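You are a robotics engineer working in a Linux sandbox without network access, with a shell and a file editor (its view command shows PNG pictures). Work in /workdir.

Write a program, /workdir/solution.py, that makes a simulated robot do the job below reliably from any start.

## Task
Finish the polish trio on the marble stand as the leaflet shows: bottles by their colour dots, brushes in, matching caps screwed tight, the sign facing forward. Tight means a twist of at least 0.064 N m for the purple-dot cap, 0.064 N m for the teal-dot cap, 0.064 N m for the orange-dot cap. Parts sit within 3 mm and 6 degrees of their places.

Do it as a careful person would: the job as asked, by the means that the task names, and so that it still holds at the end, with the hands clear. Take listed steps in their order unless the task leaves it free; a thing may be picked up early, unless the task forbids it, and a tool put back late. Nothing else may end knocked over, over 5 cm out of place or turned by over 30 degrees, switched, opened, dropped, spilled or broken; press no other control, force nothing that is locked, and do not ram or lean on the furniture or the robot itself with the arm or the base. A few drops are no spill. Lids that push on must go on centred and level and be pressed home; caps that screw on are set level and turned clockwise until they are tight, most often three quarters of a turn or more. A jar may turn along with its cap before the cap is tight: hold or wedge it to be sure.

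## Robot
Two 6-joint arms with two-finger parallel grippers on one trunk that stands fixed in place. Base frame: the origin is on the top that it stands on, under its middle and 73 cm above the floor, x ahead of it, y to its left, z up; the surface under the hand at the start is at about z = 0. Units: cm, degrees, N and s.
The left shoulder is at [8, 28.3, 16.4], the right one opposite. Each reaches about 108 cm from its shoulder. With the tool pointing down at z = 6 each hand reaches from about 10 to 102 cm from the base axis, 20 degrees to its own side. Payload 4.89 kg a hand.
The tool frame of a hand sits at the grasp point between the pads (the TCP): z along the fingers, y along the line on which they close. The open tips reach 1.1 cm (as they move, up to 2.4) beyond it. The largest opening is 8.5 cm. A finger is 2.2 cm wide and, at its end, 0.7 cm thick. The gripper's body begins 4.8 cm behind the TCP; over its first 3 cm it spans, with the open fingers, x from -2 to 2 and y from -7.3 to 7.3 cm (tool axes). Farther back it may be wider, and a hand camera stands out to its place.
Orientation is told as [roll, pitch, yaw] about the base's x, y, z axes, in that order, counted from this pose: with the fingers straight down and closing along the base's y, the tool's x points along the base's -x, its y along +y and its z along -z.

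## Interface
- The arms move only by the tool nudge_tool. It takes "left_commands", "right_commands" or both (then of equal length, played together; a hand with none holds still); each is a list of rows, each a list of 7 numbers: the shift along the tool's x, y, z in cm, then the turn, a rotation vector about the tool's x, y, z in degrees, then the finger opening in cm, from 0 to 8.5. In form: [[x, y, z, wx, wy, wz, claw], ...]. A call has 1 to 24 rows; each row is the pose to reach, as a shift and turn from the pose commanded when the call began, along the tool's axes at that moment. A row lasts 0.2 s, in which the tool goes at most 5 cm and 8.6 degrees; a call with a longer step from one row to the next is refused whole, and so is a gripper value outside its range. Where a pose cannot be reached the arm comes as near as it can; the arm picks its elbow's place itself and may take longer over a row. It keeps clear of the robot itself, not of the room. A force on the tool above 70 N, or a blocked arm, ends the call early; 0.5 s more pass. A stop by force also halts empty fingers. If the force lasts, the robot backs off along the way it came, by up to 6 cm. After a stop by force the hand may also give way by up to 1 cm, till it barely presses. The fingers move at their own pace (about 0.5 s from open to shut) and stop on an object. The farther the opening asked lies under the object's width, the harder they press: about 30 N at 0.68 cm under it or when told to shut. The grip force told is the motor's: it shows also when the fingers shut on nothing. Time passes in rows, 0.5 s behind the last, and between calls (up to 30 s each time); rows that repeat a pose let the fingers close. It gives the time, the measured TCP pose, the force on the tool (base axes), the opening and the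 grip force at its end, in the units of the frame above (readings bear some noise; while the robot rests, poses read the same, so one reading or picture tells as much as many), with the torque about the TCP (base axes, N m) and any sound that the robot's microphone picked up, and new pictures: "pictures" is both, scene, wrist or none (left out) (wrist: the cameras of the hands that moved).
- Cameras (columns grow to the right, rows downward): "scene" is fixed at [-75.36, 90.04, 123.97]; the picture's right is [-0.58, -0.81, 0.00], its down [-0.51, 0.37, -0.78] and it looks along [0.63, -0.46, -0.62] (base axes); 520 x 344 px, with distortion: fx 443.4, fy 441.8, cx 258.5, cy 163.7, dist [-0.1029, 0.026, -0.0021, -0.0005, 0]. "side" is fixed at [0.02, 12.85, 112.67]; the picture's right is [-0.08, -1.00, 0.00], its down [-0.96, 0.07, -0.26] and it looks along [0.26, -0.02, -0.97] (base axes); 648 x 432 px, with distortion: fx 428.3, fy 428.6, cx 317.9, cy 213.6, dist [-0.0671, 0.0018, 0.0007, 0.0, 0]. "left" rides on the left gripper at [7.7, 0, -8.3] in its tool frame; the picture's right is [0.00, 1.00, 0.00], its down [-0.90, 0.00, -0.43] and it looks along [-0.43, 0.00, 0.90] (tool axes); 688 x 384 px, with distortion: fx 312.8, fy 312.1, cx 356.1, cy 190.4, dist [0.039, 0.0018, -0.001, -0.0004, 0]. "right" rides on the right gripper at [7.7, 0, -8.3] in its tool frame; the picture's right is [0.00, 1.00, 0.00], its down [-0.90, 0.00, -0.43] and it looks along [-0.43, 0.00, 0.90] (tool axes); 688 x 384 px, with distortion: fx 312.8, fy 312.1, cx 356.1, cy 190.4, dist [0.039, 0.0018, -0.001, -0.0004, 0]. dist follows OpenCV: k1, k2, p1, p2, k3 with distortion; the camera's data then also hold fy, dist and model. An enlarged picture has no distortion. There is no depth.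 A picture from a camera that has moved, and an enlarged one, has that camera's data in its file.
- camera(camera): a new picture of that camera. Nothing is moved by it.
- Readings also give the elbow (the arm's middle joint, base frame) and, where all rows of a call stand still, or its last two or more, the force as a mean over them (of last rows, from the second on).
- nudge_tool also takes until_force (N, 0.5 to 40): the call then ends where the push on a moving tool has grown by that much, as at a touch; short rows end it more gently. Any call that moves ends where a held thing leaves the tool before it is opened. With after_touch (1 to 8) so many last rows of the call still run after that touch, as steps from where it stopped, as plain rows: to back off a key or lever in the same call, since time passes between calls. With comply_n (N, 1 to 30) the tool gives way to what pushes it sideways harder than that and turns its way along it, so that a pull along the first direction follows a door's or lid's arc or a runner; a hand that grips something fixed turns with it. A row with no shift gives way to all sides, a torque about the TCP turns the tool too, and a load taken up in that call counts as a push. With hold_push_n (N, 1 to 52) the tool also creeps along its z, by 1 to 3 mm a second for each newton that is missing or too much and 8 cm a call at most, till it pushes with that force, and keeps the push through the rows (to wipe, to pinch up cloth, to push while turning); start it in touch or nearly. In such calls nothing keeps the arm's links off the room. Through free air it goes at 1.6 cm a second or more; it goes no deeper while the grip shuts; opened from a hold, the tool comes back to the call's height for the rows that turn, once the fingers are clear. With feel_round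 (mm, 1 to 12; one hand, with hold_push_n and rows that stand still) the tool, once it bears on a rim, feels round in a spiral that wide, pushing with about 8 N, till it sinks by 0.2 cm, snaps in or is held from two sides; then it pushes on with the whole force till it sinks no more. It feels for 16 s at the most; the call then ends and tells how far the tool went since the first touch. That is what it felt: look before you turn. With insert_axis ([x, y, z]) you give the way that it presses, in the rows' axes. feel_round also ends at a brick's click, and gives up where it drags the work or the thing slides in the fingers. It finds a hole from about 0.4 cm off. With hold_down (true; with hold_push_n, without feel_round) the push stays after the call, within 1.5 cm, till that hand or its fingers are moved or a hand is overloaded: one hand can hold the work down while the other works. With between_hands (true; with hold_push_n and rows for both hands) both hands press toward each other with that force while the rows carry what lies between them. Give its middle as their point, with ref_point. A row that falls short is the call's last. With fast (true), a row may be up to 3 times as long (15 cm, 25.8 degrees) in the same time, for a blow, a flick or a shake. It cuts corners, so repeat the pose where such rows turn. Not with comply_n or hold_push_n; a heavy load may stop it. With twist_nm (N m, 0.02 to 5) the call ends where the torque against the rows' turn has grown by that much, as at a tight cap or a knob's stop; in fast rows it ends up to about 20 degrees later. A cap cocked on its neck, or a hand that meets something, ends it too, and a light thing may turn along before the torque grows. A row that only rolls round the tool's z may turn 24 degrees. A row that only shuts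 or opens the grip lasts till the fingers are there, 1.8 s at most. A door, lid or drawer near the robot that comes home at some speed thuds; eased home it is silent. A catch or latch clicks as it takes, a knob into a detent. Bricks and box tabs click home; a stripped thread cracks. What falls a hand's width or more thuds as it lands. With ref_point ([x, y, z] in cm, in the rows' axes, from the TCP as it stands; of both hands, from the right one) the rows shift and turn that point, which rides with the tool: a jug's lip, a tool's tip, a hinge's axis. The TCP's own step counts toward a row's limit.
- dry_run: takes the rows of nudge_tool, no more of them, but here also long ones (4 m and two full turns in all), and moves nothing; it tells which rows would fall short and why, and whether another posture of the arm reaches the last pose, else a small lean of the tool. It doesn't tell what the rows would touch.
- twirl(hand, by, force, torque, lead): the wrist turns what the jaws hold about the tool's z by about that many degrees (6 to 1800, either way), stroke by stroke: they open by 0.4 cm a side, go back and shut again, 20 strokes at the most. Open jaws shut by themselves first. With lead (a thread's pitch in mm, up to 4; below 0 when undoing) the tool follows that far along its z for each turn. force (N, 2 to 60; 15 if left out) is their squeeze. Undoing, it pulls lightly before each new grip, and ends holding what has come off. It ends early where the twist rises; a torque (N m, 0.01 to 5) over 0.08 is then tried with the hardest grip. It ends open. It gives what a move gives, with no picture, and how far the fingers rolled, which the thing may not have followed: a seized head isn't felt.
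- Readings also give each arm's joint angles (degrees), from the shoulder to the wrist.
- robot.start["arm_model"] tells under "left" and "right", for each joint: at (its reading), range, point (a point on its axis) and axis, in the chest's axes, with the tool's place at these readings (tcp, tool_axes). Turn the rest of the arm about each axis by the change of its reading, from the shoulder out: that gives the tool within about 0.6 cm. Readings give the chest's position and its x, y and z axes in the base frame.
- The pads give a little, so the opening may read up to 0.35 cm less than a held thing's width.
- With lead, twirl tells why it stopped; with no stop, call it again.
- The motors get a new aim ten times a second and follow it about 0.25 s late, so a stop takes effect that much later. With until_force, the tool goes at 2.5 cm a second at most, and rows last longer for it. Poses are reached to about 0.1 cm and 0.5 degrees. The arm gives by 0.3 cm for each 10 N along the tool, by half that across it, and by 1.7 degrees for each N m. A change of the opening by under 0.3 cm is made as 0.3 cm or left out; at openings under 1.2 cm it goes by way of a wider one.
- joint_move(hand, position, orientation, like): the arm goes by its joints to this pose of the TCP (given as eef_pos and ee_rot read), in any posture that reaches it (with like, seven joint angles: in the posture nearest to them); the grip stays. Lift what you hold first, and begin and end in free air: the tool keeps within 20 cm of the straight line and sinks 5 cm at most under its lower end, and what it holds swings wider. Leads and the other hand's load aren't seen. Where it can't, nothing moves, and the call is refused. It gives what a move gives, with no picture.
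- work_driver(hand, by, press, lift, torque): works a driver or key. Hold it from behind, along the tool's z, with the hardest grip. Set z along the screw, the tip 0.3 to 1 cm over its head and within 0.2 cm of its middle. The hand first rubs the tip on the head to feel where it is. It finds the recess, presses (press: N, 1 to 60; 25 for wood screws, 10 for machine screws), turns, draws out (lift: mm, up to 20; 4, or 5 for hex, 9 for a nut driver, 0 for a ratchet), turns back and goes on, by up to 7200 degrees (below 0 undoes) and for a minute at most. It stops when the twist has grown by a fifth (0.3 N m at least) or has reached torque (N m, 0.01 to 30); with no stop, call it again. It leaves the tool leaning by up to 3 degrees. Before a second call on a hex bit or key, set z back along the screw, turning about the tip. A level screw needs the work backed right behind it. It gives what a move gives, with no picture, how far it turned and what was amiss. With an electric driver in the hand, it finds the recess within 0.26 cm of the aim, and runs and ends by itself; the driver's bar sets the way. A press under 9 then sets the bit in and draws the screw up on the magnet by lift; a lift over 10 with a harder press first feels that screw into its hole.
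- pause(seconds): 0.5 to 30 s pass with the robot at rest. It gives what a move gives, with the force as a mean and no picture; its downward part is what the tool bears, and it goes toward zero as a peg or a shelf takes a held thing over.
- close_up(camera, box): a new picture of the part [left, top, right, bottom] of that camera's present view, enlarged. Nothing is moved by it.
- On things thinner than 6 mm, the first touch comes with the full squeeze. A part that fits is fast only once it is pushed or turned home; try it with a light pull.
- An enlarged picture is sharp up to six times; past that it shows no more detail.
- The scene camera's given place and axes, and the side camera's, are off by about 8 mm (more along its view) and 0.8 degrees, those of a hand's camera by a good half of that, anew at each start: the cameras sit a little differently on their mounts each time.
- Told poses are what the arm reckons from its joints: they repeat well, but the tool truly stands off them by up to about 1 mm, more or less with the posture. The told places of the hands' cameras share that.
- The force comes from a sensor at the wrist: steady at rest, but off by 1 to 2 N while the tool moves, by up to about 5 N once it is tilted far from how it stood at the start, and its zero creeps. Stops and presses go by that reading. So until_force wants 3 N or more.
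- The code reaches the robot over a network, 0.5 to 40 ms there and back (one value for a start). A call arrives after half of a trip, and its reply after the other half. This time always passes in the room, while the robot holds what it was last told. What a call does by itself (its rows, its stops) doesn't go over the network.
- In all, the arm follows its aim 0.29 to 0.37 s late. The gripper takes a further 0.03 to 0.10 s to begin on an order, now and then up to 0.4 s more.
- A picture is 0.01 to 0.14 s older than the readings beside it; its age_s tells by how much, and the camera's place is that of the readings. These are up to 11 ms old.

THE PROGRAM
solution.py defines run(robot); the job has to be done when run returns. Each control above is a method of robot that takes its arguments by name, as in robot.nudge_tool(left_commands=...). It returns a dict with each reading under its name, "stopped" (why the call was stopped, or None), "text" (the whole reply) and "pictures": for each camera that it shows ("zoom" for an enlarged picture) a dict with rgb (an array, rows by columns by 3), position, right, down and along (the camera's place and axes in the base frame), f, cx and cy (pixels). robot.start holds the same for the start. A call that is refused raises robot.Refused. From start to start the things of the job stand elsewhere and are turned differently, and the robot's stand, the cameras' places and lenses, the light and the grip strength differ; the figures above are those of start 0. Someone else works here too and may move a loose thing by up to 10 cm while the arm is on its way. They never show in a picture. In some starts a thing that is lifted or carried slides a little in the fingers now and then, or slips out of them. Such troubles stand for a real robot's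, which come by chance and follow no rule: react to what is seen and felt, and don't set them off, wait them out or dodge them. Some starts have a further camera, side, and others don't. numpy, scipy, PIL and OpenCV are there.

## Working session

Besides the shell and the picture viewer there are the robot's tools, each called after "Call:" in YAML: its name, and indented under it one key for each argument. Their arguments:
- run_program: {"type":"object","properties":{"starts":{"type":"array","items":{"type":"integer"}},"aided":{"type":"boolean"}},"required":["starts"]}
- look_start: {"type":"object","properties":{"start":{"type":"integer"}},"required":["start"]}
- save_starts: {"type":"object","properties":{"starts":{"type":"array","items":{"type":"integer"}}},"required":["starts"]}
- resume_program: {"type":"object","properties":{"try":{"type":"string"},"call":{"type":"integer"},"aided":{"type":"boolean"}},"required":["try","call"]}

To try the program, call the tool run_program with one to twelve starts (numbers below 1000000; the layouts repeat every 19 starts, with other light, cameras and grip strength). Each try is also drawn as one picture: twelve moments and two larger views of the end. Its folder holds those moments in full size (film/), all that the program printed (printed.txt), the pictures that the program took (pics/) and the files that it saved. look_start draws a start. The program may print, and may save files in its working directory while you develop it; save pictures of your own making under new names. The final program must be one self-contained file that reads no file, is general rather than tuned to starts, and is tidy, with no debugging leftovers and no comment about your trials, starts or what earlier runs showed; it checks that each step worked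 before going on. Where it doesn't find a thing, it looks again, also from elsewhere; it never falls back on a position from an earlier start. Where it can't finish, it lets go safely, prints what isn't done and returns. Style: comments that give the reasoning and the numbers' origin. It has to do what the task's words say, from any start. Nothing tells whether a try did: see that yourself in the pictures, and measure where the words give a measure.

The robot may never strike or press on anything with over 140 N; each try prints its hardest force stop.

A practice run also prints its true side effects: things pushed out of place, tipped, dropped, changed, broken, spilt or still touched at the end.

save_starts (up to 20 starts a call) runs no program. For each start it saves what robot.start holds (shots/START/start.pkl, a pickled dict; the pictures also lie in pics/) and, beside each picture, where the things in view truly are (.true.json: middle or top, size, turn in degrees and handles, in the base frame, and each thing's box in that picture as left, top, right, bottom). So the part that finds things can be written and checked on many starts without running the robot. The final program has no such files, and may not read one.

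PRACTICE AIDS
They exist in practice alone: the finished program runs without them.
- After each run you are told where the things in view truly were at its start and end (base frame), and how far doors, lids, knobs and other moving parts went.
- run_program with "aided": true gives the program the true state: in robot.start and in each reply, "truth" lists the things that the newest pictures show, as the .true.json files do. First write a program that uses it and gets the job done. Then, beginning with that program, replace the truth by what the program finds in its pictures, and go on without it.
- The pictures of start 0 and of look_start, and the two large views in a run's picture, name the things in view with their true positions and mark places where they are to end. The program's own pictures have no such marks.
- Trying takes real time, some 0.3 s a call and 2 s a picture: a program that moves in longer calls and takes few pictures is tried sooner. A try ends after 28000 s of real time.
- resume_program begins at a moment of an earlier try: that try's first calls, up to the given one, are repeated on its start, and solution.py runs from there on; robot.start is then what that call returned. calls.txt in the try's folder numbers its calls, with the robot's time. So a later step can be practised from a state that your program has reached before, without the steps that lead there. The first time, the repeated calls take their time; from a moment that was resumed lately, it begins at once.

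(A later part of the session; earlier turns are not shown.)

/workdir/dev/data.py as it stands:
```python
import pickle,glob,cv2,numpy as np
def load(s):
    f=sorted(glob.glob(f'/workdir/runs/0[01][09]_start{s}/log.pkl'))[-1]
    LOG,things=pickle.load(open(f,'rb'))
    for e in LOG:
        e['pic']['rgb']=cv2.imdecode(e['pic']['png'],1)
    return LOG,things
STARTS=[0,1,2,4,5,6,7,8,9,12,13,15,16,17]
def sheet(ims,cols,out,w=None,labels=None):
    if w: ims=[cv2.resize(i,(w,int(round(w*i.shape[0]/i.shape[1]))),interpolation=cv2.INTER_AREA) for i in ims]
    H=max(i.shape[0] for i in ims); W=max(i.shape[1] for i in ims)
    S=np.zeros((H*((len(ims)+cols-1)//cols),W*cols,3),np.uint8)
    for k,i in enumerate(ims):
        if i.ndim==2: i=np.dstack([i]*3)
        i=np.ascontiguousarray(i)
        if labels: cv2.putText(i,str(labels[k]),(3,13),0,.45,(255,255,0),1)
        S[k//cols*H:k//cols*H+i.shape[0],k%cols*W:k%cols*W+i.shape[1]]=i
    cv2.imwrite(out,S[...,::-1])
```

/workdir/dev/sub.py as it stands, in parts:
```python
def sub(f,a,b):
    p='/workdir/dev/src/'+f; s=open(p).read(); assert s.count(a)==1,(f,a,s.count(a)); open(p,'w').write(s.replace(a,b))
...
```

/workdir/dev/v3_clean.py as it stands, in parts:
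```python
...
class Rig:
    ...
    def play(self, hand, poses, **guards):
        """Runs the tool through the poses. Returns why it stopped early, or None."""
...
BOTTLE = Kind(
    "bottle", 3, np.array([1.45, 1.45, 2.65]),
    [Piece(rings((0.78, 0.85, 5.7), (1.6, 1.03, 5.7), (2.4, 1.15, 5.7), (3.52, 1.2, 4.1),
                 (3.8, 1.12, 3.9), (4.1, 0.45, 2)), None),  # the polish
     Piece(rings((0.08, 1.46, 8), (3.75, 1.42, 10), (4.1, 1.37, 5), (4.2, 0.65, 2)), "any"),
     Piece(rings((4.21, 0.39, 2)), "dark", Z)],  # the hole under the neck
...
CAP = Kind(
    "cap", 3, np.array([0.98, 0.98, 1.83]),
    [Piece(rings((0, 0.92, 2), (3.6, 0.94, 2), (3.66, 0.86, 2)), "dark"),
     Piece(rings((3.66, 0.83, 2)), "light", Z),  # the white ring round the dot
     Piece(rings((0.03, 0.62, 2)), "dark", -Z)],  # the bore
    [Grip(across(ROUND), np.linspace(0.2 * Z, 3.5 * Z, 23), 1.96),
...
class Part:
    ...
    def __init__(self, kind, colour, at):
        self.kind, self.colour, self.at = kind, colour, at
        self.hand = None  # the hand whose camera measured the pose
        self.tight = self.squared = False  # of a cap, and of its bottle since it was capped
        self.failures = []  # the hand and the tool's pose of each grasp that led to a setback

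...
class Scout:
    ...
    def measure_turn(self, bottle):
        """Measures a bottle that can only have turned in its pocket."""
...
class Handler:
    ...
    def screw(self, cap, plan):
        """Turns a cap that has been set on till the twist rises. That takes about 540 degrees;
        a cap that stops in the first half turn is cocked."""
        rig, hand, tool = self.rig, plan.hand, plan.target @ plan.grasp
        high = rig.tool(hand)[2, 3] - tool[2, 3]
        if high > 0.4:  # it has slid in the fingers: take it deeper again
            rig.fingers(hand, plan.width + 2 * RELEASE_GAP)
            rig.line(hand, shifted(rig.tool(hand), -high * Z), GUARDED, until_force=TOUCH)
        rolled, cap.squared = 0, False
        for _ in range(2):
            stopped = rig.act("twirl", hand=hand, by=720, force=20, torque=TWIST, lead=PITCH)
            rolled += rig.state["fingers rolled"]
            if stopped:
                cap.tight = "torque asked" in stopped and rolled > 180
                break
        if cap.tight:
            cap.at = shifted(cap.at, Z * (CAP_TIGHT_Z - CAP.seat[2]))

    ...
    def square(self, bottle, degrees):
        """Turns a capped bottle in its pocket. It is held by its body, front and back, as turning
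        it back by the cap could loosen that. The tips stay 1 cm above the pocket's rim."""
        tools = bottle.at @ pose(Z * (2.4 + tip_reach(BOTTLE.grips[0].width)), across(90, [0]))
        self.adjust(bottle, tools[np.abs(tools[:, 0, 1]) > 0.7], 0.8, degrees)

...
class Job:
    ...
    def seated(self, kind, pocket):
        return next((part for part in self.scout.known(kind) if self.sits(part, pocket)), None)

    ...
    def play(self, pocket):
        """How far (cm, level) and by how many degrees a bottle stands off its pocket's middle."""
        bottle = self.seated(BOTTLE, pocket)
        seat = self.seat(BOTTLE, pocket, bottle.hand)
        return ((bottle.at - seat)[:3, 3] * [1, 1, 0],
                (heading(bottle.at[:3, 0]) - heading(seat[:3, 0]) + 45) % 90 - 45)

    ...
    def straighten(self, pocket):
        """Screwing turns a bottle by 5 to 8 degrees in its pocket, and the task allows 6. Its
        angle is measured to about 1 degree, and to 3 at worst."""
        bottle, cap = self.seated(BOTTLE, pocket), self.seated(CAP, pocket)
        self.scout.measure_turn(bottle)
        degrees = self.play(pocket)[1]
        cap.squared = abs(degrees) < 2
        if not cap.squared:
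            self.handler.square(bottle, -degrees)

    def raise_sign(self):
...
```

```bash
cd /workdir && for f in runs/0[23]*/log.txt; do if grep -q "   turn " $f; then echo == $f; grep -h "   turn \|ADJUST .* bottle" $f | cut -c1-150; fi; done | head -220; cat dev/lib.py
```

```text
== runs/023_start25/log.txt
[438 1141s]    turn teal bottle yaw=175.7 TRUE open polish bottle d=[-0.   -0.03  0.08] yaw -94.0 tilt 0
[438 1141s] ADJUST teal bottle by 4.3
[456 1179s]    turn teal bottle yaw=-178.6 TRUE open polish bottle d=[ 0.12 -0.01  0.19] yaw -90.0 tilt 0
[463 1193s]    turn orange bottle yaw=86.9 TRUE open polish bottle d=[ 0.04 -0.01  0.11] yaw -94.0 tilt 0
[463 1193s] ADJUST orange bottle by 3.0
[480 1223s]    turn orange bottle yaw=90.3 TRUE open polish bottle d=[-0.02 -0.05  0.1 ] yaw -90.0 tilt 0
[486 1232s]    turn purple bottle yaw=-2.4 TRUE open polish bottle d=[ 0.06 -0.02  0.12] yaw 175.0 tilt 0
== runs/023_start28/log.txt
[692 1888s]    turn teal bottle yaw=85.5 TRUE open polish bottle d=[-0.05 -0.02  0.06] yaw 174.0 tilt 0
[692 1888s] ADJUST teal bottle by 4.4
[707 1926s]    turn teal bottle yaw=89.1 TRUE open polish bottle d=[-0.05  0.02  0.16] yaw 179.0 tilt 0
[714 1941s]    turn orange bottle yaw=-3.6 TRUE open polish bottle d=[-0.03  0.07  0.11] yaw 175.0 tilt 0
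[714 1941s] ADJUST orange bottle by 3.6
[731 1972s]    turn orange bottle yaw=0.4 TRUE open polish bottle d=[0.04 0.01 0.05] yaw 179.0 tilt 0
[737 1981s]    turn purple bottle yaw=173.6 TRUE open polish bottle d=[-0.05  0.06  0.09] yaw -97.0 tilt 0
[737 1981s] ADJUST purple bottle by 6.3
[754 2016s]    turn purple bottle yaw=179.2 TRUE open polish bottle d=[0.   0.   0.11] yaw -91.0 tilt 0
== runs/023_start29/log.txt
[592 1386s]    turn teal bottle yaw=-8.5 TRUE open polish bottle d=[0.05 0.   0.08] yaw -8.0 tilt 0
[592 1386s] ADJUST teal bottle by 8.4
[609 1422s]    turn teal bottle yaw=0.6 TRUE open polish bottle d=[ 0.07 -0.03  0.13] yaw 1.0 tilt 0
[616 1436s]    turn orange bottle yaw=172.9 TRUE open polish bottle d=[0.11 0.02 0.06] yaw 82.0 tilt 0
[616 1436s] ADJUST orange bottle by 7.0
[634 1476s]    turn orange bottle yaw=-179.5 TRUE open polish bottle d=[0.05 0.01 0.03] yaw 90.0 tilt 0
[640 1485s]    turn purple bottle yaw=85.5 TRUE open polish bottle d=[0.05 0.02 0.08] yaw -95.0 tilt 0
[640 1485s] ADJUST purple bottle by 4.4
[656 1516s]    turn purple bottle yaw=88.7 TRUE open polish bottle d=[0.02 0.02 0.07] yaw -90.0 tilt 0
== runs/023_start30/log.txt
[463 1139s]    turn teal bottle yaw=173.3 TRUE open polish bottle d=[0.08 0.04 0.16] yaw -96.0 tilt 0
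[463 1139s] ADJUST teal bottle by 6.7
[480 1172s]    turn teal bottle yaw=-179.3 TRUE open polish bottle d=[0.04 0.03 0.15] yaw -89.0 tilt 0
[487 1186s]    turn orange bottle yaw=-94.5 TRUE open polish bottle d=[0.12 0.03 0.12] yaw 85.0 tilt 0
[487 1186s] ADJUST orange bottle by 4.5
[504 1217s]    turn orange bottle yaw=-88.8 TRUE open polish bottle d=[0.05 0.06 0.11] yaw 89.0 tilt 0
[510 1226s]    turn purple bottle yaw=-3.4 TRUE open polish bottle d=[ 0.11 -0.02  0.12] yaw -95.0 tilt 0
[510 1226s] ADJUST purple bottle by 3.4
[523 1254s]    turn purple bottle yaw=-0.8 TRUE open polish bottle d=[ 0.04 -0.04  0.1 ] yaw -91.0 tilt 0
== runs/023_start33/log.txt
[448 1161s]    turn teal bottle yaw=86.5 TRUE open polish bottle d=[ 0.06 -0.01  0.09] yaw 86.0 tilt 0
[448 1161s] ADJUST teal bottle by 3.3
[466 1201s]    turn teal bottle yaw=91.0 TRUE open polish bottle d=[0.14 0.   0.11] yaw 90.0 tilt 0
[472 1210s]    turn orange bottle yaw=84.3 TRUE open polish bottle d=[0.06 0.05 0.06] yaw -95.0 tilt 0
[472 1210s] ADJUST orange bottle by 5.6
[489 1241s]    turn orange bottle yaw=92.3 TRUE open polish bottle d=[0.13 0.   0.05] yaw -89.0 tilt 0
[496 1255s]    turn purple bottle yaw=-5.0 TRUE open polish bottle d=[0.09 0.06 0.07] yaw 85.0 tilt 0
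[496 1255s] ADJUST purple bottle by 4.9
[513 1290s]    turn purple bottle yaw=-3.0 TRUE open polish bottle d=[0.04 0.01 0.07] yaw 90.0 tilt 0
[513 1290s] ADJUST purple bottle by 2.8
[531 1326s]    turn purple bottle yaw=1.4 TRUE open polish bottle d=[0.16 0.03 0.07] yaw 92.0 tilt 0
== runs/023_start36/log.txt
[516 1354s]    turn teal bottle yaw=-8.2 TRUE open polish bottle d=[ 0.07 -0.02  0.1 ] yaw -98.0 tilt 0
[516 1354s] ADJUST teal bottle by 8.0
[534 1395s]    turn teal bottle yaw=0.3 TRUE open polish bottle d=[-0.01 -0.02  0.09] yaw -89.0 tilt 0
[541 1408s]    turn orange bottle yaw=177.6 TRUE open polish bottle d=[ 0.11 -0.03  0.08] yaw -4.0 tilt 0
[547 1419s]    turn purple bottle yaw=85.4 TRUE open polish bottle d=[ 0.04 -0.06  0.08] yaw 176.0 tilt 0
[547 1419s] ADJUST purple bottle by 4.4
[564 1455s]    turn purple bottle yaw=90.1 TRUE open polish bottle d=[ 0.03 -0.04  0.06] yaw -180.0 tilt 0
== runs/024_start20/log.txt
[997 2053s]    turn teal bottle yaw=-4.7 TRUE open polish bottle d=[ 0.04 -0.05  0.1 ] yaw 175.0 tilt 0
[997 2053s] ADJUST teal bottle by 4.5
[1015 2084s]    turn teal bottle yaw=-0.5 TRUE open polish bottle d=[ 0.04 -0.03  0.09] yaw 179.0 tilt 0
[1024 2098s]    turn orange bottle yaw=86.1 TRUE open polish bottle d=[ 0.07 -0.03  0.06] yaw 175.0 tilt 0
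[1024 2098s] ADJUST orange bottle by 3.7
[1042 2136s]    turn orange bottle yaw=89.7 TRUE open polish bottle d=[ 0.03 -0.06  0.08] yaw 179.0 tilt 0
[1050 2149s]    turn purple bottle yaw=-6.5 TRUE open polish bottle d=[ 0.06 -0.08  0.09] yaw -6.0 tilt 0
[1050 2149s] ADJUST purple bottle by 6.4
[1068 2182s]    turn purple bottle yaw=0.2 TRUE open polish bottle d=[ 0.1  -0.07  0.11] yaw 0.0 tilt 0
== runs/024_start21/log.txt
[726 1600s]    turn teal bottle yaw=-95.6 TRUE open polish bottle d=[-0.01 -0.01  0.08] yaw -96.0 tilt 0
[726 1600s] ADJUST teal bottle by 5.5
[746 1638s]    turn teal bottle yaw=-89.7 TRUE open polish bottle d=[0.03 0.03 0.07] yaw -90.0 tilt 0
[756 1661s]    turn orange bottle yaw=-2.8 TRUE open polish bottle d=[-0.04 -0.04  0.07] yaw 174.0 tilt 0
[756 1661s] ADJUST orange bottle by 2.8
[775 1691s]    turn orange bottle yaw=-1.6 TRUE open polish bottle d=[-0.06 -0.02  0.08] yaw 177.0 tilt 0
[783 1703s]    turn purple bottle yaw=85.7 TRUE open polish bottle d=[ 0.03 -0.05  0.07] yaw -95.0 tilt 0
[783 1703s] ADJUST purple bottle by 4.2
[801 1737s]    turn purple bottle yaw=89.7 TRUE open polish bottle d=[ 0.03 -0.08  0.11] yaw -91.0 tilt 0
== runs/024_start33/log.txt
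[1004 2140s]    turn teal bottle yaw=-93.4 TRUE open polish bottle d=[0.16 0.02 0.11] yaw 85.0 tilt 0
[1004 2140s] ADJUST teal bottle by 3.4
[1025 2183s]    turn teal bottle yaw=-90.7 TRUE open polish bottle d=[0.1  0.08 0.09] yaw 90.0 tilt 0
[1033 2195s]    turn orange bottle yaw=-3.5 TRUE open polish bottle d=[0.09 0.01 0.05] yaw 175.0 tilt 0
[1033 2195s] ADJUST orange bottle by 3.5
[1052 2227s]    turn orange bottle yaw=0.5 TRUE open polish bottle d=[ 0.1  -0.    0.05] yaw 179.0 tilt 0
[1062 2251s]    turn purple bottle yaw=176.9 TRUE open polish bottle d=[ 0.09 -0.01  0.04] yaw 85.0 tilt 0
[1062 2251s] ADJUST purple bottle by 3.1
[1081 2281s]    turn purple bottle yaw=179.6 TRUE open polish bottle d=[0.06 0.05 0.05] yaw 90.0 tilt 0
== runs/027_start1010/log.txt
[403 990s]    turn teal bottle yaw=-3.9 TRUE open polish bottle d=[0.05 0.09 0.12] yaw -96.0 tilt 0
[403 990s] ADJUST teal bottle by 3.8
[423 1028s]    turn teal bottle yaw=-1.8 TRUE open polish bottle d=[-0.01  0.02  0.11] yaw -91.0 tilt 0
[431 1041s]    turn orange bottle yaw=84.8 TRUE open polish bottle d=[-0.02  0.07  0.08] yaw -95.0 tilt 0
[431 1041s] ADJUST orange bottle by 5.1
[450 1074s]    turn orange bottle yaw=90.2 TRUE open polish bottle d=[0.03 0.04 0.08] yaw -90.0 tilt 0
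[459 1089s]    turn purple bottle yaw=-4.0 TRUE open polish bottle d=[0.01 0.11 0.09] yaw -4.0 tilt 0
[459 1089s] ADJUST purple bottle by 3.9
[480 1135s]    turn purple bottle yaw=-0.2 TRUE open polish bottle d=[0.05 0.06 0.14] yaw -1.0 tilt 0
== runs/028_start1010/log.txt
[341 1454s]    turn teal bottle yaw=87.7 TRUE open polish bottle d=[0.03 0.09 0.07] yaw -94.0 tilt 0
[341 1454s] ADJUST teal bottle by 2.5
[359 1485s]    turn teal bottle yaw=88.7 TRUE open polish bottle d=[0.04 0.03 0.04] yaw -91.0 tilt 0
[367 1496s]    turn orange bottle yaw=-4.6 TRUE open polish bottle d=[-0.02  0.08  0.05] yaw -95.0 tilt 0
[367 1496s] ADJUST orange bottle by 4.9
[386 1528s]    turn orange bottle yaw=0.5 TRUE open polish bottle d=[0.01 0.05 0.06] yaw -91.0 tilt 0
[395 1544s]    turn purple bottle yaw=-4.7 TRUE open polish bottle d=[0.04 0.07 0.05] yaw -6.0 tilt 0
[395 1544s] ADJUST purple bottle by 4.9
[415 1587s]    turn purple bottle yaw=-0.8 TRUE open polish bottle d=[0.08 0.01 0.05] yaw 0.0 tilt 0
== runs/033_start1026/log.txt
[439 1177s]    turn teal bottle yaw=-3.6 
[439 1177s] ADJUST teal bottle by 3.5
[459 1216s]    turn teal bottle yaw=-0.8 
[468 1231s]    turn orange bottle yaw=86.4 
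[468 1231s] ADJUST orange bottle by 3.6
[488 1270s]    turn orange bottle yaw=90.2 
[496 1282s]    turn purple bottle yaw=-93.8 
[496 1282s] ADJUST purple bottle by 3.8
[515 1319s]    turn purple bottle yaw=-91.9 
== runs/033_start1027/log.txt
[497 1273s]    turn teal bottle yaw=80.2 
[497 1273s] ADJUST teal bottle by 4.8
[514 1311s]    turn teal bottle yaw=86.2 
[522 1323s]    turn orange bottle yaw=-8.2 
[522 1323s] ADJUST orange bottle by 3.2
[541 1360s]    turn orange bottle yaw=-3.8 
[550 1376s]    turn purple bottle yaw=79.9 
[550 1376s] ADJUST purple bottle by 5.1
[565 1404s]    turn purple bottle yaw=86.4 
== runs/033_start1035/log.txt
[533 1362s]    turn teal bottle yaw=86.1 
[533 1362s] ADJUST teal bottle by 3.6
[554 1406s]    turn teal bottle yaw=89.1 
[563 1422s]    turn orange bottle yaw=-94.8 
[563 1422s] ADJUST orange bottle by 4.5
[583 1466s]    turn orange bottle yaw=-90.6 
[591 1477s]    turn purple bottle yaw=172.7 
[591 1477s] ADJUST purple bottle by 7.0
[609 1507s]    turn purple bottle yaw=-179.9 
== runs/035_start1024/log.txt
[517 1299s]    turn teal bottle yaw=-96.5 
[517 1299s] ADJUST teal bottle by 6.1
[535 1331s]    turn teal bottle yaw=-89.6 
[544 1346s]    turn orange bottle yaw=-2.8 
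[544 1346s] ADJUST orange bottle by 2.5
[563 1378s]    turn orange bottle yaw=0.2 
[571 1389s]    turn purple bottle yaw=-91.4 
== runs/035_start1035/log.txt
[557 1382s]    turn teal bottle yaw=175.7 
[557 1382s] ADJUST teal bottle by 3.9
[575 1413s]    turn teal bottle yaw=178.5 
[584 1426s]    turn orange bottle yaw=-94.0 
[584 1426s] ADJUST orange bottle by 3.6
[603 1469s]    turn orange bottle yaw=-91.4 
[611 1482s]    turn purple bottle yaw=84.4 
[611 1482s] ADJUST purple bottle by 5.2
[630 1512s]    turn purple bottle yaw=89.2 
import glob,sys,time
sys.path.insert(0,'/workdir/dev')
from data import *
for _f in sorted(glob.glob('/workdir/dev/src/*.py')): exec(compile(open(_f).read(),_f,'exec'))
np.set_printoptions(precision=2,suppress=True,linewidth=170)
def prep(s,verbose=False):
    L,T=load(s); eyes={h:Eye() for h in SIDE}; stands={}
    for e in L: e['v']=View(e['pic'],eyes[e['h']])
    for h in SIDE:
        eyes[h].balance([e['v'] for e in L if e['h']==h and e['tag']=='survey'])
        F=[(e['v'],find_dots(e['v'])) for e in L if e['h']==h and e['tag']=='cal']
        S=[(v,f[1]) for v,f in F if f]
        sv=[find_dots(e['v']) for e in L if e['h']==h and e['tag']=='survey']
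        stands[h],m=calibrate(eyes[h],S)
        st=[t for t in T if 'marble' in t['name']][0]
        if verbose: print(s,h[0],''.join('x' if f else '.' for f in sv),len(S),len(F),'white',eyes[h].white,'misfit %.3f'%m,stands[h][:3,3]-(st['centre'][:2]+[0]),'%.2f'%heading(stands[h][:3,0]),eyes[h].error[:3,3],Rotation.from_matrix(eyes[h].error[:3,:3]).as_rotvec(degrees=True))
    return L,T,eyes,stands
def mask_all(L):
    for e in L:
        st=e['state']; h=e['h']
        J={k:np.delete(st[k+'_joint angles'],2) for k in SIDE}
        tool=pose(st[h+'_eef_pos'],Rotation.from_euler('xyz',st[h+'_ee_rot'],degrees=True).as_matrix()@TOOL_DOWN)
        links=np.concatenate([forward(h,J[h])[1][0],arm_bulk(OTHER[h],J[OTHER[h]],OPEN)])
        e['tool']=tool; e['v'].cover_robot(tool,st[h+'_width'],links)
def draw(v,pieces,at,col=(0,255,0),im=None):
    im=v.rgb.copy() if im is None else im
    for p in pieces:
        f=outline(v,at,p,.12)
        if f:
            for q in f[1]: cv2.circle(im,(int(round(q[0])),int(round(q[1]))),1,col,-1)
    return im
def groups(L,kind):
    G={}
    for e in L:
        if e['tag'][0]==kind: G.setdefault(str(e['tag'][1]),(e['tag'][1],[]))[1].append(e['v'])
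    return list(G.values())
def unpack(d):
    v=View.__new__(View); v.eye=Eye(); v.eye.error=d['error']; v.eye.white=d['white']
    v.rgb=cv2.imdecode(d['png'],1); v.open=cv2.imdecode(d['open'],0); v.layers={}
    v.told,v.focal,v.centre,v.boxes=d['told'],d['focal'],d['centre'],d['boxes']; return v
def log(run):
    return pickle.load(open(glob.glob(f'/workdir/runs/{run}*/log.pkl')[0] if '_start' not in run else f'/workdir/runs/{run}/log.pkl','rb'))
KINDS={k.name:k for k in (BOTTLE,BRUSH,CAP,SIGN)}
```

```bash
cd /workdir/dev && cat sub.py && python3 - <<'EOF'
exec(open('sub.py').read())
sub('70_parts.py', """        self.tight = self.squared = False  # of a cap, and of its bottle since it was capped
""", """        self.tight = False  # of a cap
        self.wedged = self.squared = False  # of a cap's bottle: as screwing left it; seen square
""")
sub('85_handler.py', """        rolled, cap.squared = 0, False
""", """        rolled, cap.wedged, cap.squared = 0, True, False
""")
sub('90_job.py', '''        """Screwing turns a bottle by 5 to 8 degrees in its pocket, and the task allows 6. Its
        angle is measured to about 1 degree, and to 3 at worst."""
        bottle, cap = self.seated(BOTTLE, pocket), self.seated(CAP, pocket)
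        self.scout.measure_turn(bottle)
        degrees = self.play(pocket)[1]
        cap.squared = abs(degrees) < 2
        if not cap.squared:
            self.handler.square(bottle, -degrees)
''', '''        """Screwing turns a bottle till it wedges in its pocket, 4 to 8 degrees clockwise, and the
        task allows 6. The faint edges of its glass may show 3 degrees less, so a wedged bottle is
        turned back by 5 at least. Then it is measured again."""
        bottle, cap = self.seated(BOTTLE, pocket), self.seated(CAP, pocket)
        self.scout.measure_turn(bottle)
        degrees = min(self.play(pocket)[1], -5 if cap.wedged else np.inf)
        cap.squared = abs(degrees) < 2
        if not cap.squared:
            self.handler.square(bottle, -degrees)
            cap.wedged = False
''')
EOF
./build.sh && cp ../solution.py v4_clean.py && diff v3_clean.py v4_clean.py; awk 'length>100' ../solution.py | wc -l
```

```text
def sub(f,a,b):
    p='/workdir/dev/src/'+f; s=open(p).read(); assert s.count(a)==1,(f,a,s.count(a)); open(p,'w').write(s.replace(a,b))
def cut(f,a,z,b):
    """replace from a up to (not including) z"""
    p='/workdir/dev/src/'+f; s=open(p).read(); assert s.count(a)==1,(f,a,s.count(a)); i=s.index(a); j=len(s) if z is None else s.index(z,i+1); open(p,'w').write(s[:i]+b+s[j:])
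2089 ../solution.py
1007c1007,1008
<         self.tight = self.squared = False  # of a cap, and of its bottle since it was capped
---
>         self.tight = False  # of a cap
>         self.wedged = self.squared = False  # of a cap's bottle: as screwing left it; seen square
1771c1772
<         rolled, cap.squared = 0, False
---
>         rolled, cap.wedged, cap.squared = 0, True, False
2023,2024c2024,2026
<         """Screwing turns a bottle by 5 to 8 degrees in its pocket, and the task allows 6. Its
<         angle is measured to about 1 degree, and to 3 at worst."""
---
>         """Screwing turns a bottle till it wedges in its pocket, 4 to 8 degrees clockwise, and the
>         task allows 6. The faint edges of its glass may show 3 degrees less, so a wedged bottle is
>         turned back by 5 at least. Then it is measured again."""
2027c2029
<         degrees = self.play(pocket)[1]
---
>         degrees = min(self.play(pocket)[1], -5 if cap.wedged else np.inf)
2030a2033
>             cap.wedged = False
0
```

Call:
run_program:
  starts: [1045,1047,1048,1049,1050,1051,1052,1053,1055,1056,1057,1058]

```text
start 1045: the program ran to its end; ended at 1412 s after 563 calls; force stops 0; side effects: none; picture: runs/037_start1045/film.png
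truly, at the start (base frame, cm): open polish bottle middle [37.3, 9.6, 3.1], turned -32.0 degrees; polish brush middle [37.6, -21.4, 4.4], turned -87.0 degrees; open polish bottle middle [31.5, 22.3, 3.3], turned 110.0 degrees; polish brush middle [37.9, -25.6, 4.4], turned -87.0 degrees; open polish bottle middle [15.3, 12.0, 2.7], turned -84.0 degrees; polish brush middle [38.1, -29.8, 4.4], turned -87.0 degrees; header sign middle [41.1, 18.4, 6.4], turned -85.0 degrees; purple-dot cap middle [28.2, -16.2, 1.0], turned 113.0 degrees; teal-dot cap middle [26.1, -26.3, 2.5], turned -87.0 degrees; orange-dot cap middle [26.4, -39.9, 1.0], turned -130.0 degrees; leaflet middle [58.6, -7.1, 13.3], turned -88.0 degrees; swatch stick middle [39.9, 34.8, 1.8], turned -89.0 degrees; swatch stick middle [36.3, 34.8, 1.8], turned -90.0 degrees; leaflet middle [58.4, 56.5, 13.3], turned -90.0 degrees; swatch stick middle [32.6, 34.8, 1.8], turned -91.0 degrees; marble bottle stand middle [31.0, -5.0, 1.4], turned -90.0 degrees
truly, at the end (base frame, cm): open polish bottle middle [30.0, 0.7, 4.1], turned 0.0 degrees; polish brush middle [30.0, 0.7, 5.3], turned -48.0 degrees; open polish bottle middle [29.9, -5.0, 4.1], turned 91.0 degrees; open polish bottle middle [29.9, -10.5, 4.1], turned -89.0 degrees; header sign middle [33.9, -5.0, 7.2], turned -90.0 degrees; purple-dot cap middle [30.0, 0.7, 7.5], turned -38.0 degrees; teal-dot cap middle [29.9, -5.0, 7.5], turned 78.0 degrees; orange-dot cap middle [29.9, -10.5, 7.5], turned -144.0 degrees
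Trying again: the orange cap: the arm did not arrive: None
The polish trio is finished.

start 1047: the program ran to its end; ended at 1629 s after 687 calls; force stops 0; side effects: none; picture: runs/037_start1047/film.png
truly, at the start (base frame, cm): open polish bottle middle [31.2, 13.9, 3.3], turned 172.0 degrees; polish brush middle [39.4, -21.8, 4.4], turned -83.0 degrees; open polish bottle middle [33.5, 22.3, 3.3], turned -94.0 degrees; polish brush middle [40.0, -26.0, 4.4], turned -83.0 degrees; open polish bottle middle [18.3, 13.4, 2.7], turned 169.0 degrees; polish brush middle [40.5, -30.2, 4.4], turned -83.0 degrees; header sign middle [41.6, 18.4, 6.4], turned -88.0 degrees; purple-dot cap middle [34.6, -16.3, 1.0], turned 123.0 degrees; teal-dot cap middle [28.3, -27.5, 2.5], turned -83.0 degrees; orange-dot cap middle [7.8, -22.4, 1.0], turned -139.0 degrees; leaflet middle [59.3, -2.9, 13.3], turned -88.0 degrees; swatch stick middle [39.8, 34.8, 1.8], turned -89.0 degrees; swatch stick middle [36.2, 34.8, 1.8], turned -90.0 degrees; swatch stick middle [32.6, 34.8, 1.8], turned -91.0 degrees; leaflet middle [58.3, 56.5, 13.3], turned -90.0 degrees; knurled knob middle [38.5, 47.5, 0.7], turned -90.0 degrees
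truly, at the end (base frame, cm): open polish bottle middle [30.0, 0.6, 4.1], turned -180.0 degrees; polish brush middle [30.0, 0.6, 5.3], turned -76.0 degrees; open polish bottle middle [30.0, -5.0, 4.1], turned -90.0 degrees; polish brush middle [30.0, -10.7, 5.3], turned -77.0 degrees; open polish bottle middle [30.0, -10.7, 4.1], turned 180.0 degrees; polish brush middle [29.9, -5.1, 5.3], turned -80.0 degrees; header sign middle [33.9, -5.0, 7.2], turned -90.0 degrees; purple-dot cap middle [30.0, 0.6, 7.5], turned -160.0 degrees; teal-dot cap middle [30.0, -5.0, 7.5], turned 158.0 degrees; orange-dot cap middle [30.0, -10.7, 7.5], turned -121.0 degrees
Trying again: the teal bottle is gone: the fingers shut to 2.2 cm, not 2.9 cm
The polish trio is finished.

start 1048: the program ran to its end; ended at 1262 s after 508 calls; force stops 0; side effects: none; picture: runs/037_start1048/film.png
truly, at the start (base frame, cm): open polish bottle middle [37.8, 14.5, 3.3], turned 25.0 degrees; open polish bottle middle [35.3, 19.9, 3.3], turned -96.0 degrees; open polish bottle middle [21.9, 21.4, 2.7], turned -95.0 degrees; header sign middle [43.3, 15.8, 6.4], turned -90.0 degrees; purple-dot cap middle [32.1, -21.8, 2.5], turned -94.0 degrees; teal-dot cap middle [15.8, -23.3, 1.0], turned 103.0 degrees; orange-dot cap middle [31.0, -37.7, 1.0], turned 31.0 degrees; leaflet middle [58.9, -1.5, 13.3], turned -91.0 degrees; leaflet middle [58.4, 56.5, 13.3], turned -90.0 degrees; knurled knob middle [38.5, 47.5, 0.7], turned -90.0 degrees; swatch stick middle [39.9, 34.8, 1.8], turned -89.0 degrees; spacer collar middle [41.0, 56.5, 0.5], turned -90.0 degrees; marble bottle stand middle [31.0, -5.0, 1.4], turned -90.0 degrees; swatch stick middle [36.3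, 34.8, 1.8], turned -90.0 degrees; bottle board middle [36.3, 15.7, 1.3], turned -90.0 degrees; brush rack middle [34.3, -26.5, 2.9], turned -94.0 degrees
truly, at the end (base frame, cm): open polish bottle middle [30.0, 0.6, 4.1], turned 0.0 degrees; polish brush middle [30.0, 0.7, 5.3], turned -65.0 degrees; open polish bottle middle [30.0, -5.0, 4.1], turned -89.0 degrees; open polish bottle middle [30.0, -10.6, 4.1], turned -91.0 degrees; header sign middle [33.9, -5.0, 7.2], turned -90.0 degrees; purple-dot cap middle [30.0, 0.6, 7.5], turned 71.0 degrees; teal-dot cap middle [30.0, -5.0, 7.5], turned -118.0 degrees; orange-dot cap middle [30.0, -10.6, 7.5], turned -111.0 degrees
The polish trio is finished.

start 1049: the program ran to its end; ended at 1417 s after 597 calls; force stops 0; side effects: none; picture: runs/037_start1049/film.png
truly, at the start (base frame, cm): open polish bottle middle [37.1, 11.2, 3.3], turned -168.0 degrees; polish brush middle [41.0, -20.8, 4.4], turned -95.0 degrees; open polish bottle middle [38.1, 19.7, 3.3], turned 65.0 degrees; polish brush middle [40.6, -25.0, 4.4], turned -95.0 degrees; open polish bottle middle [9.2, 1.0, 2.7], turned 149.0 degrees; polish brush middle [40.2, -29.2, 4.4], turned -95.0 degrees; header sign middle [42.6, 16.4, 6.4], turned -97.0 degrees; purple-dot cap middle [37.1, -19.6, 1.6], turned 149.0 degrees; teal-dot cap middle [13.1, -24.2, 1.0], turned 22.0 degrees; orange-dot cap middle [23.3, -39.7, 1.0], turned -86.0 degrees; swatch stick middle [39.9, 34.8, 1.8], turned -89.0 degrees; leaflet middle [60.2, -15.7, 13.3], turned -84.0 degrees; swatch stick middle [36.3, 34.8, 1.8], turned -90.0 degrees; leaflet middle [58.4, 56.5, 13.3], turned -90.0 degrees; bottle board middle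 [35.7, 17.2, 1.3], turned -97.0 degrees; swatch stick middle [32.6, 34.8, 1.8], turned -91.0 degrees
truly, at the end (base frame, cm): open polish bottle middle [30.1, 0.5, 4.1], turned -180.0 degrees; polish brush middle [30.0, 0.6, 5.3], turned -46.0 degrees; open polish bottle middle [30.0, -5.1, 4.1], turned 1.0 degrees; polish brush middle [30.1, -10.6, 5.3], turned -47.0 degrees; open polish bottle middle [30.1, -10.6, 4.1], turned 179.0 degrees; polish brush middle [30.0, -5.0, 5.3], turned -49.0 degrees; header sign middle [34.0, -4.9, 7.2], turned -90.0 degrees; purple-dot cap middle [30.1, 0.5, 7.5], turned -127.0 degrees; teal-dot cap middle [30.0, -5.1, 7.5], turned -59.0 degrees; orange-dot cap middle [30.1, -10.6, 7.5], turned -134.0 degrees
The polish trio is finished.

start 1050: the program ran to its end; ended at 1353 s after 557 calls; force stops 0; side effects: none; picture: runs/037_start1050/film.png
truly, at the start (base frame, cm): open polish bottle middle [28.7, 16.6, 3.3], turned -74.0 degrees; open polish bottle middle [23.5, 25.1, 3.3], turned 114.0 degrees; open polish bottle middle [22.2, 14.6, 3.3], turned 159.0 degrees; header sign middle [35.1, 21.6, 6.4], turned -82.0 degrees; purple-dot cap middle [22.4, -14.8, 2.5], turned -96.0 degrees; teal-dot cap middle [16.7, -16.6, 1.6], turned -126.0 degrees; orange-dot cap middle [25.4, -25.2, 1.6], turned -180.0 degrees; leaflet middle [56.9, -10.5, 13.3], turned -92.0 degrees; leaflet middle [58.4, 61.5, 13.3], turned -90.0 degrees; marble bottle stand middle [31.0, 0.0, 1.4], turned -90.0 degrees; knurled knob middle [38.5, 52.5, 0.7], turned -90.0 degrees; swatch stick middle [39.9, 39.8, 1.8], turned -89.0 degrees; spacer collar middle [41.0, 61.5, 0.5], turned -90.0 degrees;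 swatch stick middle [36.3, 39.8, 1.8], turned -90.0 degrees; swatch stick middle [32.6, 39.8, 1.8], turned -91.0 degrees; bottle board middle [28.1, 20.6, 1.3], turned -82.0 degrees
truly, at the end (base frame, cm): open polish bottle middle [30.0, 5.7, 4.1], turned 0.0 degrees; polish brush middle [30.0, 5.7, 5.3], turned -106.0 degrees; open polish bottle middle [29.9, 0.1, 4.1], turned 90.0 degrees; polish brush middle [30.1, -5.5, 5.3], turned -67.0 degrees; open polish bottle middle [30.0, -5.5, 4.1], turned 179.0 degrees; polish brush middle [29.9, 0.0, 5.3], turned -75.0 degrees; header sign middle [33.9, 0.1, 7.2], turned -90.0 degrees; purple-dot cap middle [30.0, 5.7, 7.5], turned 129.0 degrees; teal-dot cap middle [29.9, 0.1, 7.5], turned -94.0 degrees; orange-dot cap middle [30.0, -5.5, 7.5], turned 69.0 degrees
Trying again: the purple bottle: it has slipped in the fingers or out of them
The polish trio is finished.

start 1051: the program ran to its end; ended at 1633 s after 690 calls; force stops 0; side effects: none; picture: runs/037_start1051/film.png
truly, at the start (base frame, cm): open polish bottle middle [31.5, 18.8, 3.3], turned -137.0 degrees; polish brush middle [33.9, -15.7, 4.4], turned -108.0 degrees; open polish bottle middle [28.1, 27.8, 3.3], turned -33.0 degrees; polish brush middle [32.6, -19.7, 4.4], turned -108.0 degrees; open polish bottle middle [12.2, 19.5, 2.7], turned -31.0 degrees; polish brush middle [31.4, -23.7, 4.4], turned -108.0 degrees; header sign middle [37.8, 24.7, 6.4], turned -95.0 degrees; purple-dot cap middle [37.3, 4.2, 1.0], turned 5.0 degrees; teal-dot cap middle [21.4, -16.1, 2.5], turned -108.0 degrees; orange-dot cap middle [16.2, -17.0, 1.3], turned 138.0 degrees; leaflet middle [53.4, 66.5, 13.3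], turned -90.0 degrees; leaflet middle [55.1, 4.9, 13.3], turned -89.0 degrees; spacer collar middle [36.0, 66.5, 0.5], turned -90.0 degrees; knurled knob middle [33.5, 57.5, 0.7], turned -90.0 degrees; swatch stick middle [34.9, 44.8, 1.8], turned -89.0 degrees; swatch stick middle [31.3, 44.8, 1.8], turned -90.0 degrees
truly, at the end (base frame, cm): open polish bottle middle [25.0, 10.7, 4.1], turned -180.0 degrees; polish brush middle [25.0, 10.6, 5.3], turned -64.0 degrees; open polish bottle middle [25.0, 5.0, 4.1], turned -1.0 degrees; polish brush middle [25.1, -0.5, 5.3], turned -93.0 degrees; open polish bottle middle [25.0, -0.5, 4.1], turned -91.0 degrees; polish brush middle [25.0, 5.0, 5.3], turned -98.0 degrees; header sign middle [28.9, 5.0, 7.2], turned -90.0 degrees; purple-dot cap middle [25.0, 10.7, 7.5], turned -114.0 degrees; teal-dot cap middle [25.0, 5.0, 7.5], turned 70.0 degrees; orange-dot cap middle [25.0, -0.5, 7.5], turned 146.0 degrees
Trying again: the teal bottle is gone: it is no longer where it was
The polish trio is finished.

start 1052: the program ran to its end; ended at 1546 s after 621 calls; force stops 0; side effects: none; picture: runs/037_start1052/film.png
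truly, at the start (base frame, cm): open polish bottle middle [30.2, 8.8, 3.3], turned 153.0 degrees; open polish bottle middle [33.4, 19.0, 3.3], turned 13.0 degrees; open polish bottle middle [20.6, 12.3, 2.7], turned 123.0 degrees; header sign middle [41.7, 15.8, 6.4], turned -91.0 degrees; teal-dot cap middle [24.0, -26.1, 1.6], turned 64.0 degrees; orange-dot cap middle [37.2, -38.8, 1.0], turned -80.0 degrees; swatch stick middle [39.9, 34.8, 1.8], turned -89.0 degrees; leaflet middle [62.5, -5.5, 13.3], turned -89.0 degrees; swatch stick middle [36.3, 34.8, 1.8], turned -90.0 degrees; swatch stick middle [32.6, 34.8, 1.8], turned -91.0 degrees; bottle board middle [34.7, 15.9, 1.3], turned -91.0 degrees; swatch stick middle [29.4, 34.8, 1.8], turned -89.0 degrees; stick rest middle [31.0, 35.0, 0.8], turned -90.0 degrees; knurled knob middle [38.5, 47.5, 0.7], turned -90.0 degrees; swatch stick middle [25.8, 34.8, 1.8], turned -90.0 degrees; leaflet middle [58.4, 56.5, 13.3], turned -90.0 degrees
truly, at the end (base frame, cm): open polish bottle middle [30.1, 0.7, 4.1], turned -179.0 degrees; polish brush middle [30.1, 0.7, 5.3], turned -44.0 degrees; open polish bottle middle [30.0, -4.9, 4.1], turned 0.0 degrees; polish brush middle [29.9, -10.5, 5.3], turned -35.0 degrees; open polish bottle middle [30.0, -10.4, 4.1], turned 90.0 degrees; header sign middle [33.9, -4.9, 7.2], turned -90.0 degrees; purple-dot cap middle [30.1, 0.7, 7.5], turned 24.0 degrees; teal-dot cap middle [30.0, -4.9, 7.5], turned -100.0 degrees; orange-dot cap middle [30.0, -10.4, 7.5], turned -104.0 degrees
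The polish trio is finished.

start 1053: the program ran to its end; ended at 1721 s after 686 calls; force stops 0; side effects: none; picture: runs/037_start1053/film.png
truly, at the start (base frame, cm): open polish bottle middle [21.8, 17.5, 3.3], turned -14.0 degrees; polish brush middle [35.5, -20.8, 4.4], turned -100.0 degrees; open polish bottle middle [16.4, 30.2, 1.5], turned 35.0 degrees; polish brush middle [34.8, -24.9, 4.4], turned -100.0 degrees; open polish bottle middle [9.9, 25.4, 2.9], turned -33.0 degrees; polish brush middle [34.1, -29.0, 4.4], turned -100.0 degrees; header sign middle [29.3, 20.0, 6.4], turned -87.0 degrees; purple-dot cap middle [33.1, -17.1, 1.6], turned 62.0 degrees; teal-dot cap middle [14.8, -16.1, 1.0], turned -133.0 degrees; orange-dot cap middle [20.9, -25.6, 1.6], turned -8.0 degrees; leaflet middle [55.4, -10.0, 13.3], turned -93.0 degrees; leaflet middle [53.4, 61.5, 13.3], turned -90.0 degrees; marble bottle stand middle [26.0, 0.0, 1.4], turned -90.0 degrees; knurled knob middle [33.5, 52.5, 0.7], turned -90.0 degrees; swatch stick middle [34.9, 39.8, 1.8], turned -89.0 degrees; spacer collar middle [36.0, 61.5, 0.5], turned -90.0 degrees
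truly, at the end (base frame, cm): open polish bottle middle [24.9, 5.7, 4.1], turned 0.0 degrees; polish brush middle [24.9, 5.7, 5.3], turned -46.0 degrees; open polish bottle middle [24.9, 0.1, 4.1], turned 89.0 degrees; polish brush middle [24.9, -5.6, 5.3], turned -68.0 degrees; open polish bottle middle [24.9, -5.6, 4.1], turned -91.0 degrees; polish brush middle [24.9, 0.0, 5.3], turned -35.0 degrees; header sign middle [28.9, 0.0, 7.2], turned -90.0 degrees; purple-dot cap middle [24.9, 5.7, 7.5], turned -87.0 degrees; teal-dot cap middle [24.9, 0.1, 7.5], turned -16.0 degrees; orange-dot cap middle [24.9, -5.6, 7.5], turned -142.0 degrees
Trying again: the purple cap: it is no longer where it was
The polish trio is finished.

start 1055: the program ran to its end; ended at 1477 s after 594 calls; force stops 0; side effects: none; picture: runs/037_start1055/film.png
truly, at the start (base frame, cm): open polish bottle middle [35.5, 12.8, 3.3], turned -80.0 degrees; polish brush middle [37.8, -19.7, 4.4], turned -88.0 degrees; open polish bottle middle [34.7, 19.9, 3.3], turned 71.0 degrees; polish brush middle [38.0, -23.9, 4.4], turned -88.0 degrees; open polish bottle middle [15.6, 10.5, 2.7], turned 58.0 degrees; polish brush middle [38.1, -28.1, 4.4], turned -88.0 degrees; header sign middle [42.4, 17.0, 6.4], turned -88.0 degrees; purple-dot cap middle [32.8, -19.2, 1.6], turned -139.0 degrees; teal-dot cap middle [18.1, -21.7, 1.0], turned 70.0 degrees; orange-dot cap middle [17.2, -35.1, 1.0], turned -178.0 degrees; leaflet middle [59.7, -1.4, 13.3], turned -82.0 degrees; leaflet middle [58.4, 56.5, 13.3], turned -90.0 degrees; swatch stick middle [39.9, 34.8, 1.8], turned -89.0 degrees; brush rack middle [33.0, -24.1, 2.9], turned -88.0 degrees; knurled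 knob middle [38.5, 47.5, 0.7], turned -90.0 degrees; swatch stick middle [36.3, 34.8, 1.8], turned -90.0 degrees
truly, at the end (base frame, cm): open polish bottle middle [30.1, 0.5, 4.1], turned -88.0 degrees; polish brush middle [30.1, 0.5, 5.3], turned -40.0 degrees; open polish bottle middle [30.0, -5.0, 4.1], turned 0.0 degrees; polish brush middle [30.0, -10.7, 5.3], turned -43.0 degrees; open polish bottle middle [30.1, -10.6, 4.1], turned 89.0 degrees; polish brush middle [30.1, -4.9, 5.3], turned -42.0 degrees; header sign middle [33.9, -5.0, 7.2], turned -90.0 degrees; purple-dot cap middle [30.1, 0.5, 7.5], turned -140.0 degrees; teal-dot cap middle [30.0, -5.0, 7.5], turned 104.0 degrees; orange-dot cap middle [30.1, -10.6, 7.5], turned -155.0 degrees
The polish trio is finished.

start 1056: the program ran to its end; ended at 1636 s after 685 calls; force stops 0; side effects: none; picture: runs/037_start1056/film.png
truly, at the start (base frame, cm): open polish bottle middle [24.5, 24.2, 3.3], turned -54.0 degrees; polish brush middle [38.5, -11.3, 4.4], turned -90.0 degrees; open polish bottle middle [26.8, 32.7, 3.3], turned -96.0 degrees; polish brush middle [38.5, -15.5, 4.4], turned -90.0 degrees; open polish bottle middle [18.8, 3.4, 2.7], turned 93.0 degrees; polish brush middle [38.5, -19.7, 4.4], turned -90.0 degrees; header sign middle [34.8, 28.5, 6.4], turned -90.0 degrees; purple-dot cap middle [24.6, -8.1, 1.6], turned 22.0 degrees; teal-dot cap middle [18.2, -5.5, 1.0], turned 168.0 degrees; orange-dot cap middle [13.8, -12.5, 1.0], turned -35.0 degrees; leaflet middle [55.4, 10.8, 13.3], turned -91.0 degrees; leaflet middle [58.4, 66.5, 13.3], turned -90.0 degrees; knurled knob middle [38.5, 57.5, 0.7], turned -90.0 degrees; spacer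 collar middle [41.0, 66.5, 0.5], turned -90.0 degrees; marble bottle stand middle [31.0, 5.0, 1.4], turned -90.0 degrees; fan stand middle [27.5, 66.5, 3.2], turned -90.0 degrees
truly, at the end (base frame, cm): open polish bottle middle [30.1, 10.6, 4.1], turned -179.0 degrees; polish brush middle [30.1, 10.7, 5.3], turned -44.0 degrees; open polish bottle middle [30.0, 5.0, 4.1], turned 180.0 degrees; polish brush middle [30.1, -0.5, 5.3], turned -57.0 degrees; open polish bottle middle [30.1, -0.6, 4.1], turned 89.0 degrees; polish brush middle [30.0, 5.0, 5.3], turned -50.0 degrees; header sign middle [34.0, 5.1, 7.2], turned -90.0 degrees; purple-dot cap middle [30.1, 10.6, 7.5], turned -125.0 degrees; teal-dot cap middle [30.0, 5.0, 7.5], turned 110.0 degrees; orange-dot cap middle [30.1, -0.6, 7.5], turned 156.0 degrees
Trying again: the purple bottle is gone: the arm did not arrive: stopped in row 7 (left hand): the held thing left the tool; the commanded pose is now the measured one
The polish trio is finished.

start 1057: the program ran to its end; ended at 1473 s after 646 calls; force stops 0; side effects: none; picture: runs/037_start1057/film.png
truly, at the start (base frame, cm): open polish bottle middle [33.5, 6.4, 2.5], turned 100.0 degrees; polish brush middle [39.3, -20.4, 4.4], turned -92.0 degrees; open polish bottle middle [34.0, 23.1, 3.3], turned -8.0 degrees; polish brush middle [39.1, -24.6, 4.4], turned -92.0 degrees; open polish bottle middle [26.3, 11.4, 3.3], turned -43.0 degrees; polish brush middle [39.0, -28.8, 4.4], turned -92.0 degrees; header sign middle [40.6, 14.8, 6.4], turned -103.0 degrees; purple-dot cap middle [31.8, -19.8, 2.5], turned -92.0 degrees; teal-dot cap middle [19.4, -14.6, 1.0], turned -64.0 degrees; orange-dot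 cap middle [14.5, -29.1, 1.0], turned 24.0 degrees; leaflet middle [58.4, 56.5, 13.3], turned -90.0 degrees; leaflet middle [59.3, 4.3, 13.3], turned -93.0 degrees; swatch stick middle [39.9, 34.8, 1.8], turned -89.0 degrees; swatch stick middle [36.3, 34.8, 1.8], turned -90.0 degrees; knurled knob middle [38.5, 47.5, 0.7], turned -90.0 degrees; swatch stick middle [32.6, 34.8, 1.8], turned -91.0 degrees
truly, at the end (base frame, cm): open polish bottle middle [30.1, 0.6, 4.1], turned 91.0 degrees; polish brush middle [30.1, 0.6, 5.3], turned -45.0 degrees; open polish bottle middle [30.0, -5.0, 4.1], turned 0.0 degrees; polish brush middle [30.0, -10.6, 5.3], turned -92.0 degrees; open polish bottle middle [30.1, -10.6, 4.1], turned -90.0 degrees; polish brush middle [30.0, -5.1, 5.3], turned -47.0 degrees; header sign middle [34.0, -5.0, 7.2], turned -90.0 degrees; purple-dot cap middle [30.1, 0.6, 7.5], turned 89.0 degrees; teal-dot cap middle [30.0, -5.0, 7.5], turned -106.0 degrees; orange-dot cap middle [30.1, -10.6, 7.5], turned 63.0 degrees
Trying again: the orange cap is gone: the fingers shut to 1.23 cm, not 1.96 cm
The polish trio is finished.

start 1058: the program ran to its end; ended at 1556 s after 636 calls; force stops 0; side effects: none; picture: runs/037_start1058/film.png
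truly, at the start (base frame, cm): open polish bottle middle [27.1, 9.5, 3.3], turned 105.0 degrees; polish brush middle [37.6, -20.4, 4.4], turned -91.0 degrees; open polish bottle middle [29.8, 26.9, 1.5], turned -26.0 degrees; polish brush middle [37.5, -24.6, 4.4], turned -91.0 degrees; open polish bottle middle [16.7, 14.4, 1.5], turned 53.0 degrees; header sign middle [37.0, 15.7, 6.4], turned -95.0 degrees; purple-dot cap middle [34.5, -20.6, 1.6], turned 169.0 degrees; teal-dot cap middle [15.1, -25.9, 1.0], turned 52.0 degrees; orange-dot cap middle [30.2, -26.3, 1.6], turned -46.0 degrees; leaflet middle [56.4, -16.3, 13.3], turned -86.0 degrees; swatch stick middle [39.9, 34.8, 1.8], turned -89.0 degrees; leaflet middle [58.4, 56.5, 13.3], turned -90.0 degrees; swatch stick middle [36.3, 34.8, 1.8], turned -90.0 degrees; marble bottle stand middle [31.0, -5.0, 1.4], turned -90.0 degrees; swatch stick middle [32.6, 34.8, 1.8], turned -87.0 degrees; knurled knob middle [38.5, 47.5, 0.7], turned -90.0 degrees
truly, at the end (base frame, cm): open polish bottle middle [30.0, 0.7, 4.1], turned 90.0 degrees; polish brush middle [30.0, 0.6, 5.3], turned -46.0 degrees; open polish bottle middle [29.9, -5.0, 4.1], turned 2.0 degrees; polish brush middle [29.9, -10.6, 5.3], turned -44.0 degrees; open polish bottle middle [29.9, -10.6, 4.1], turned -2.0 degrees; header sign middle [33.9, -5.1, 7.2], turned -89.0 degrees; purple-dot cap middle [30.0, 0.7, 7.5], turned -112.0 degrees; teal-dot cap middle [29.9, -5.0, 7.5], turned -14.0 degrees; orange-dot cap middle [29.9, -10.6, 7.5], turned -12.0 degrees
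Trying again: the orange cap: the fingers met something
The polish trio is finished.
```

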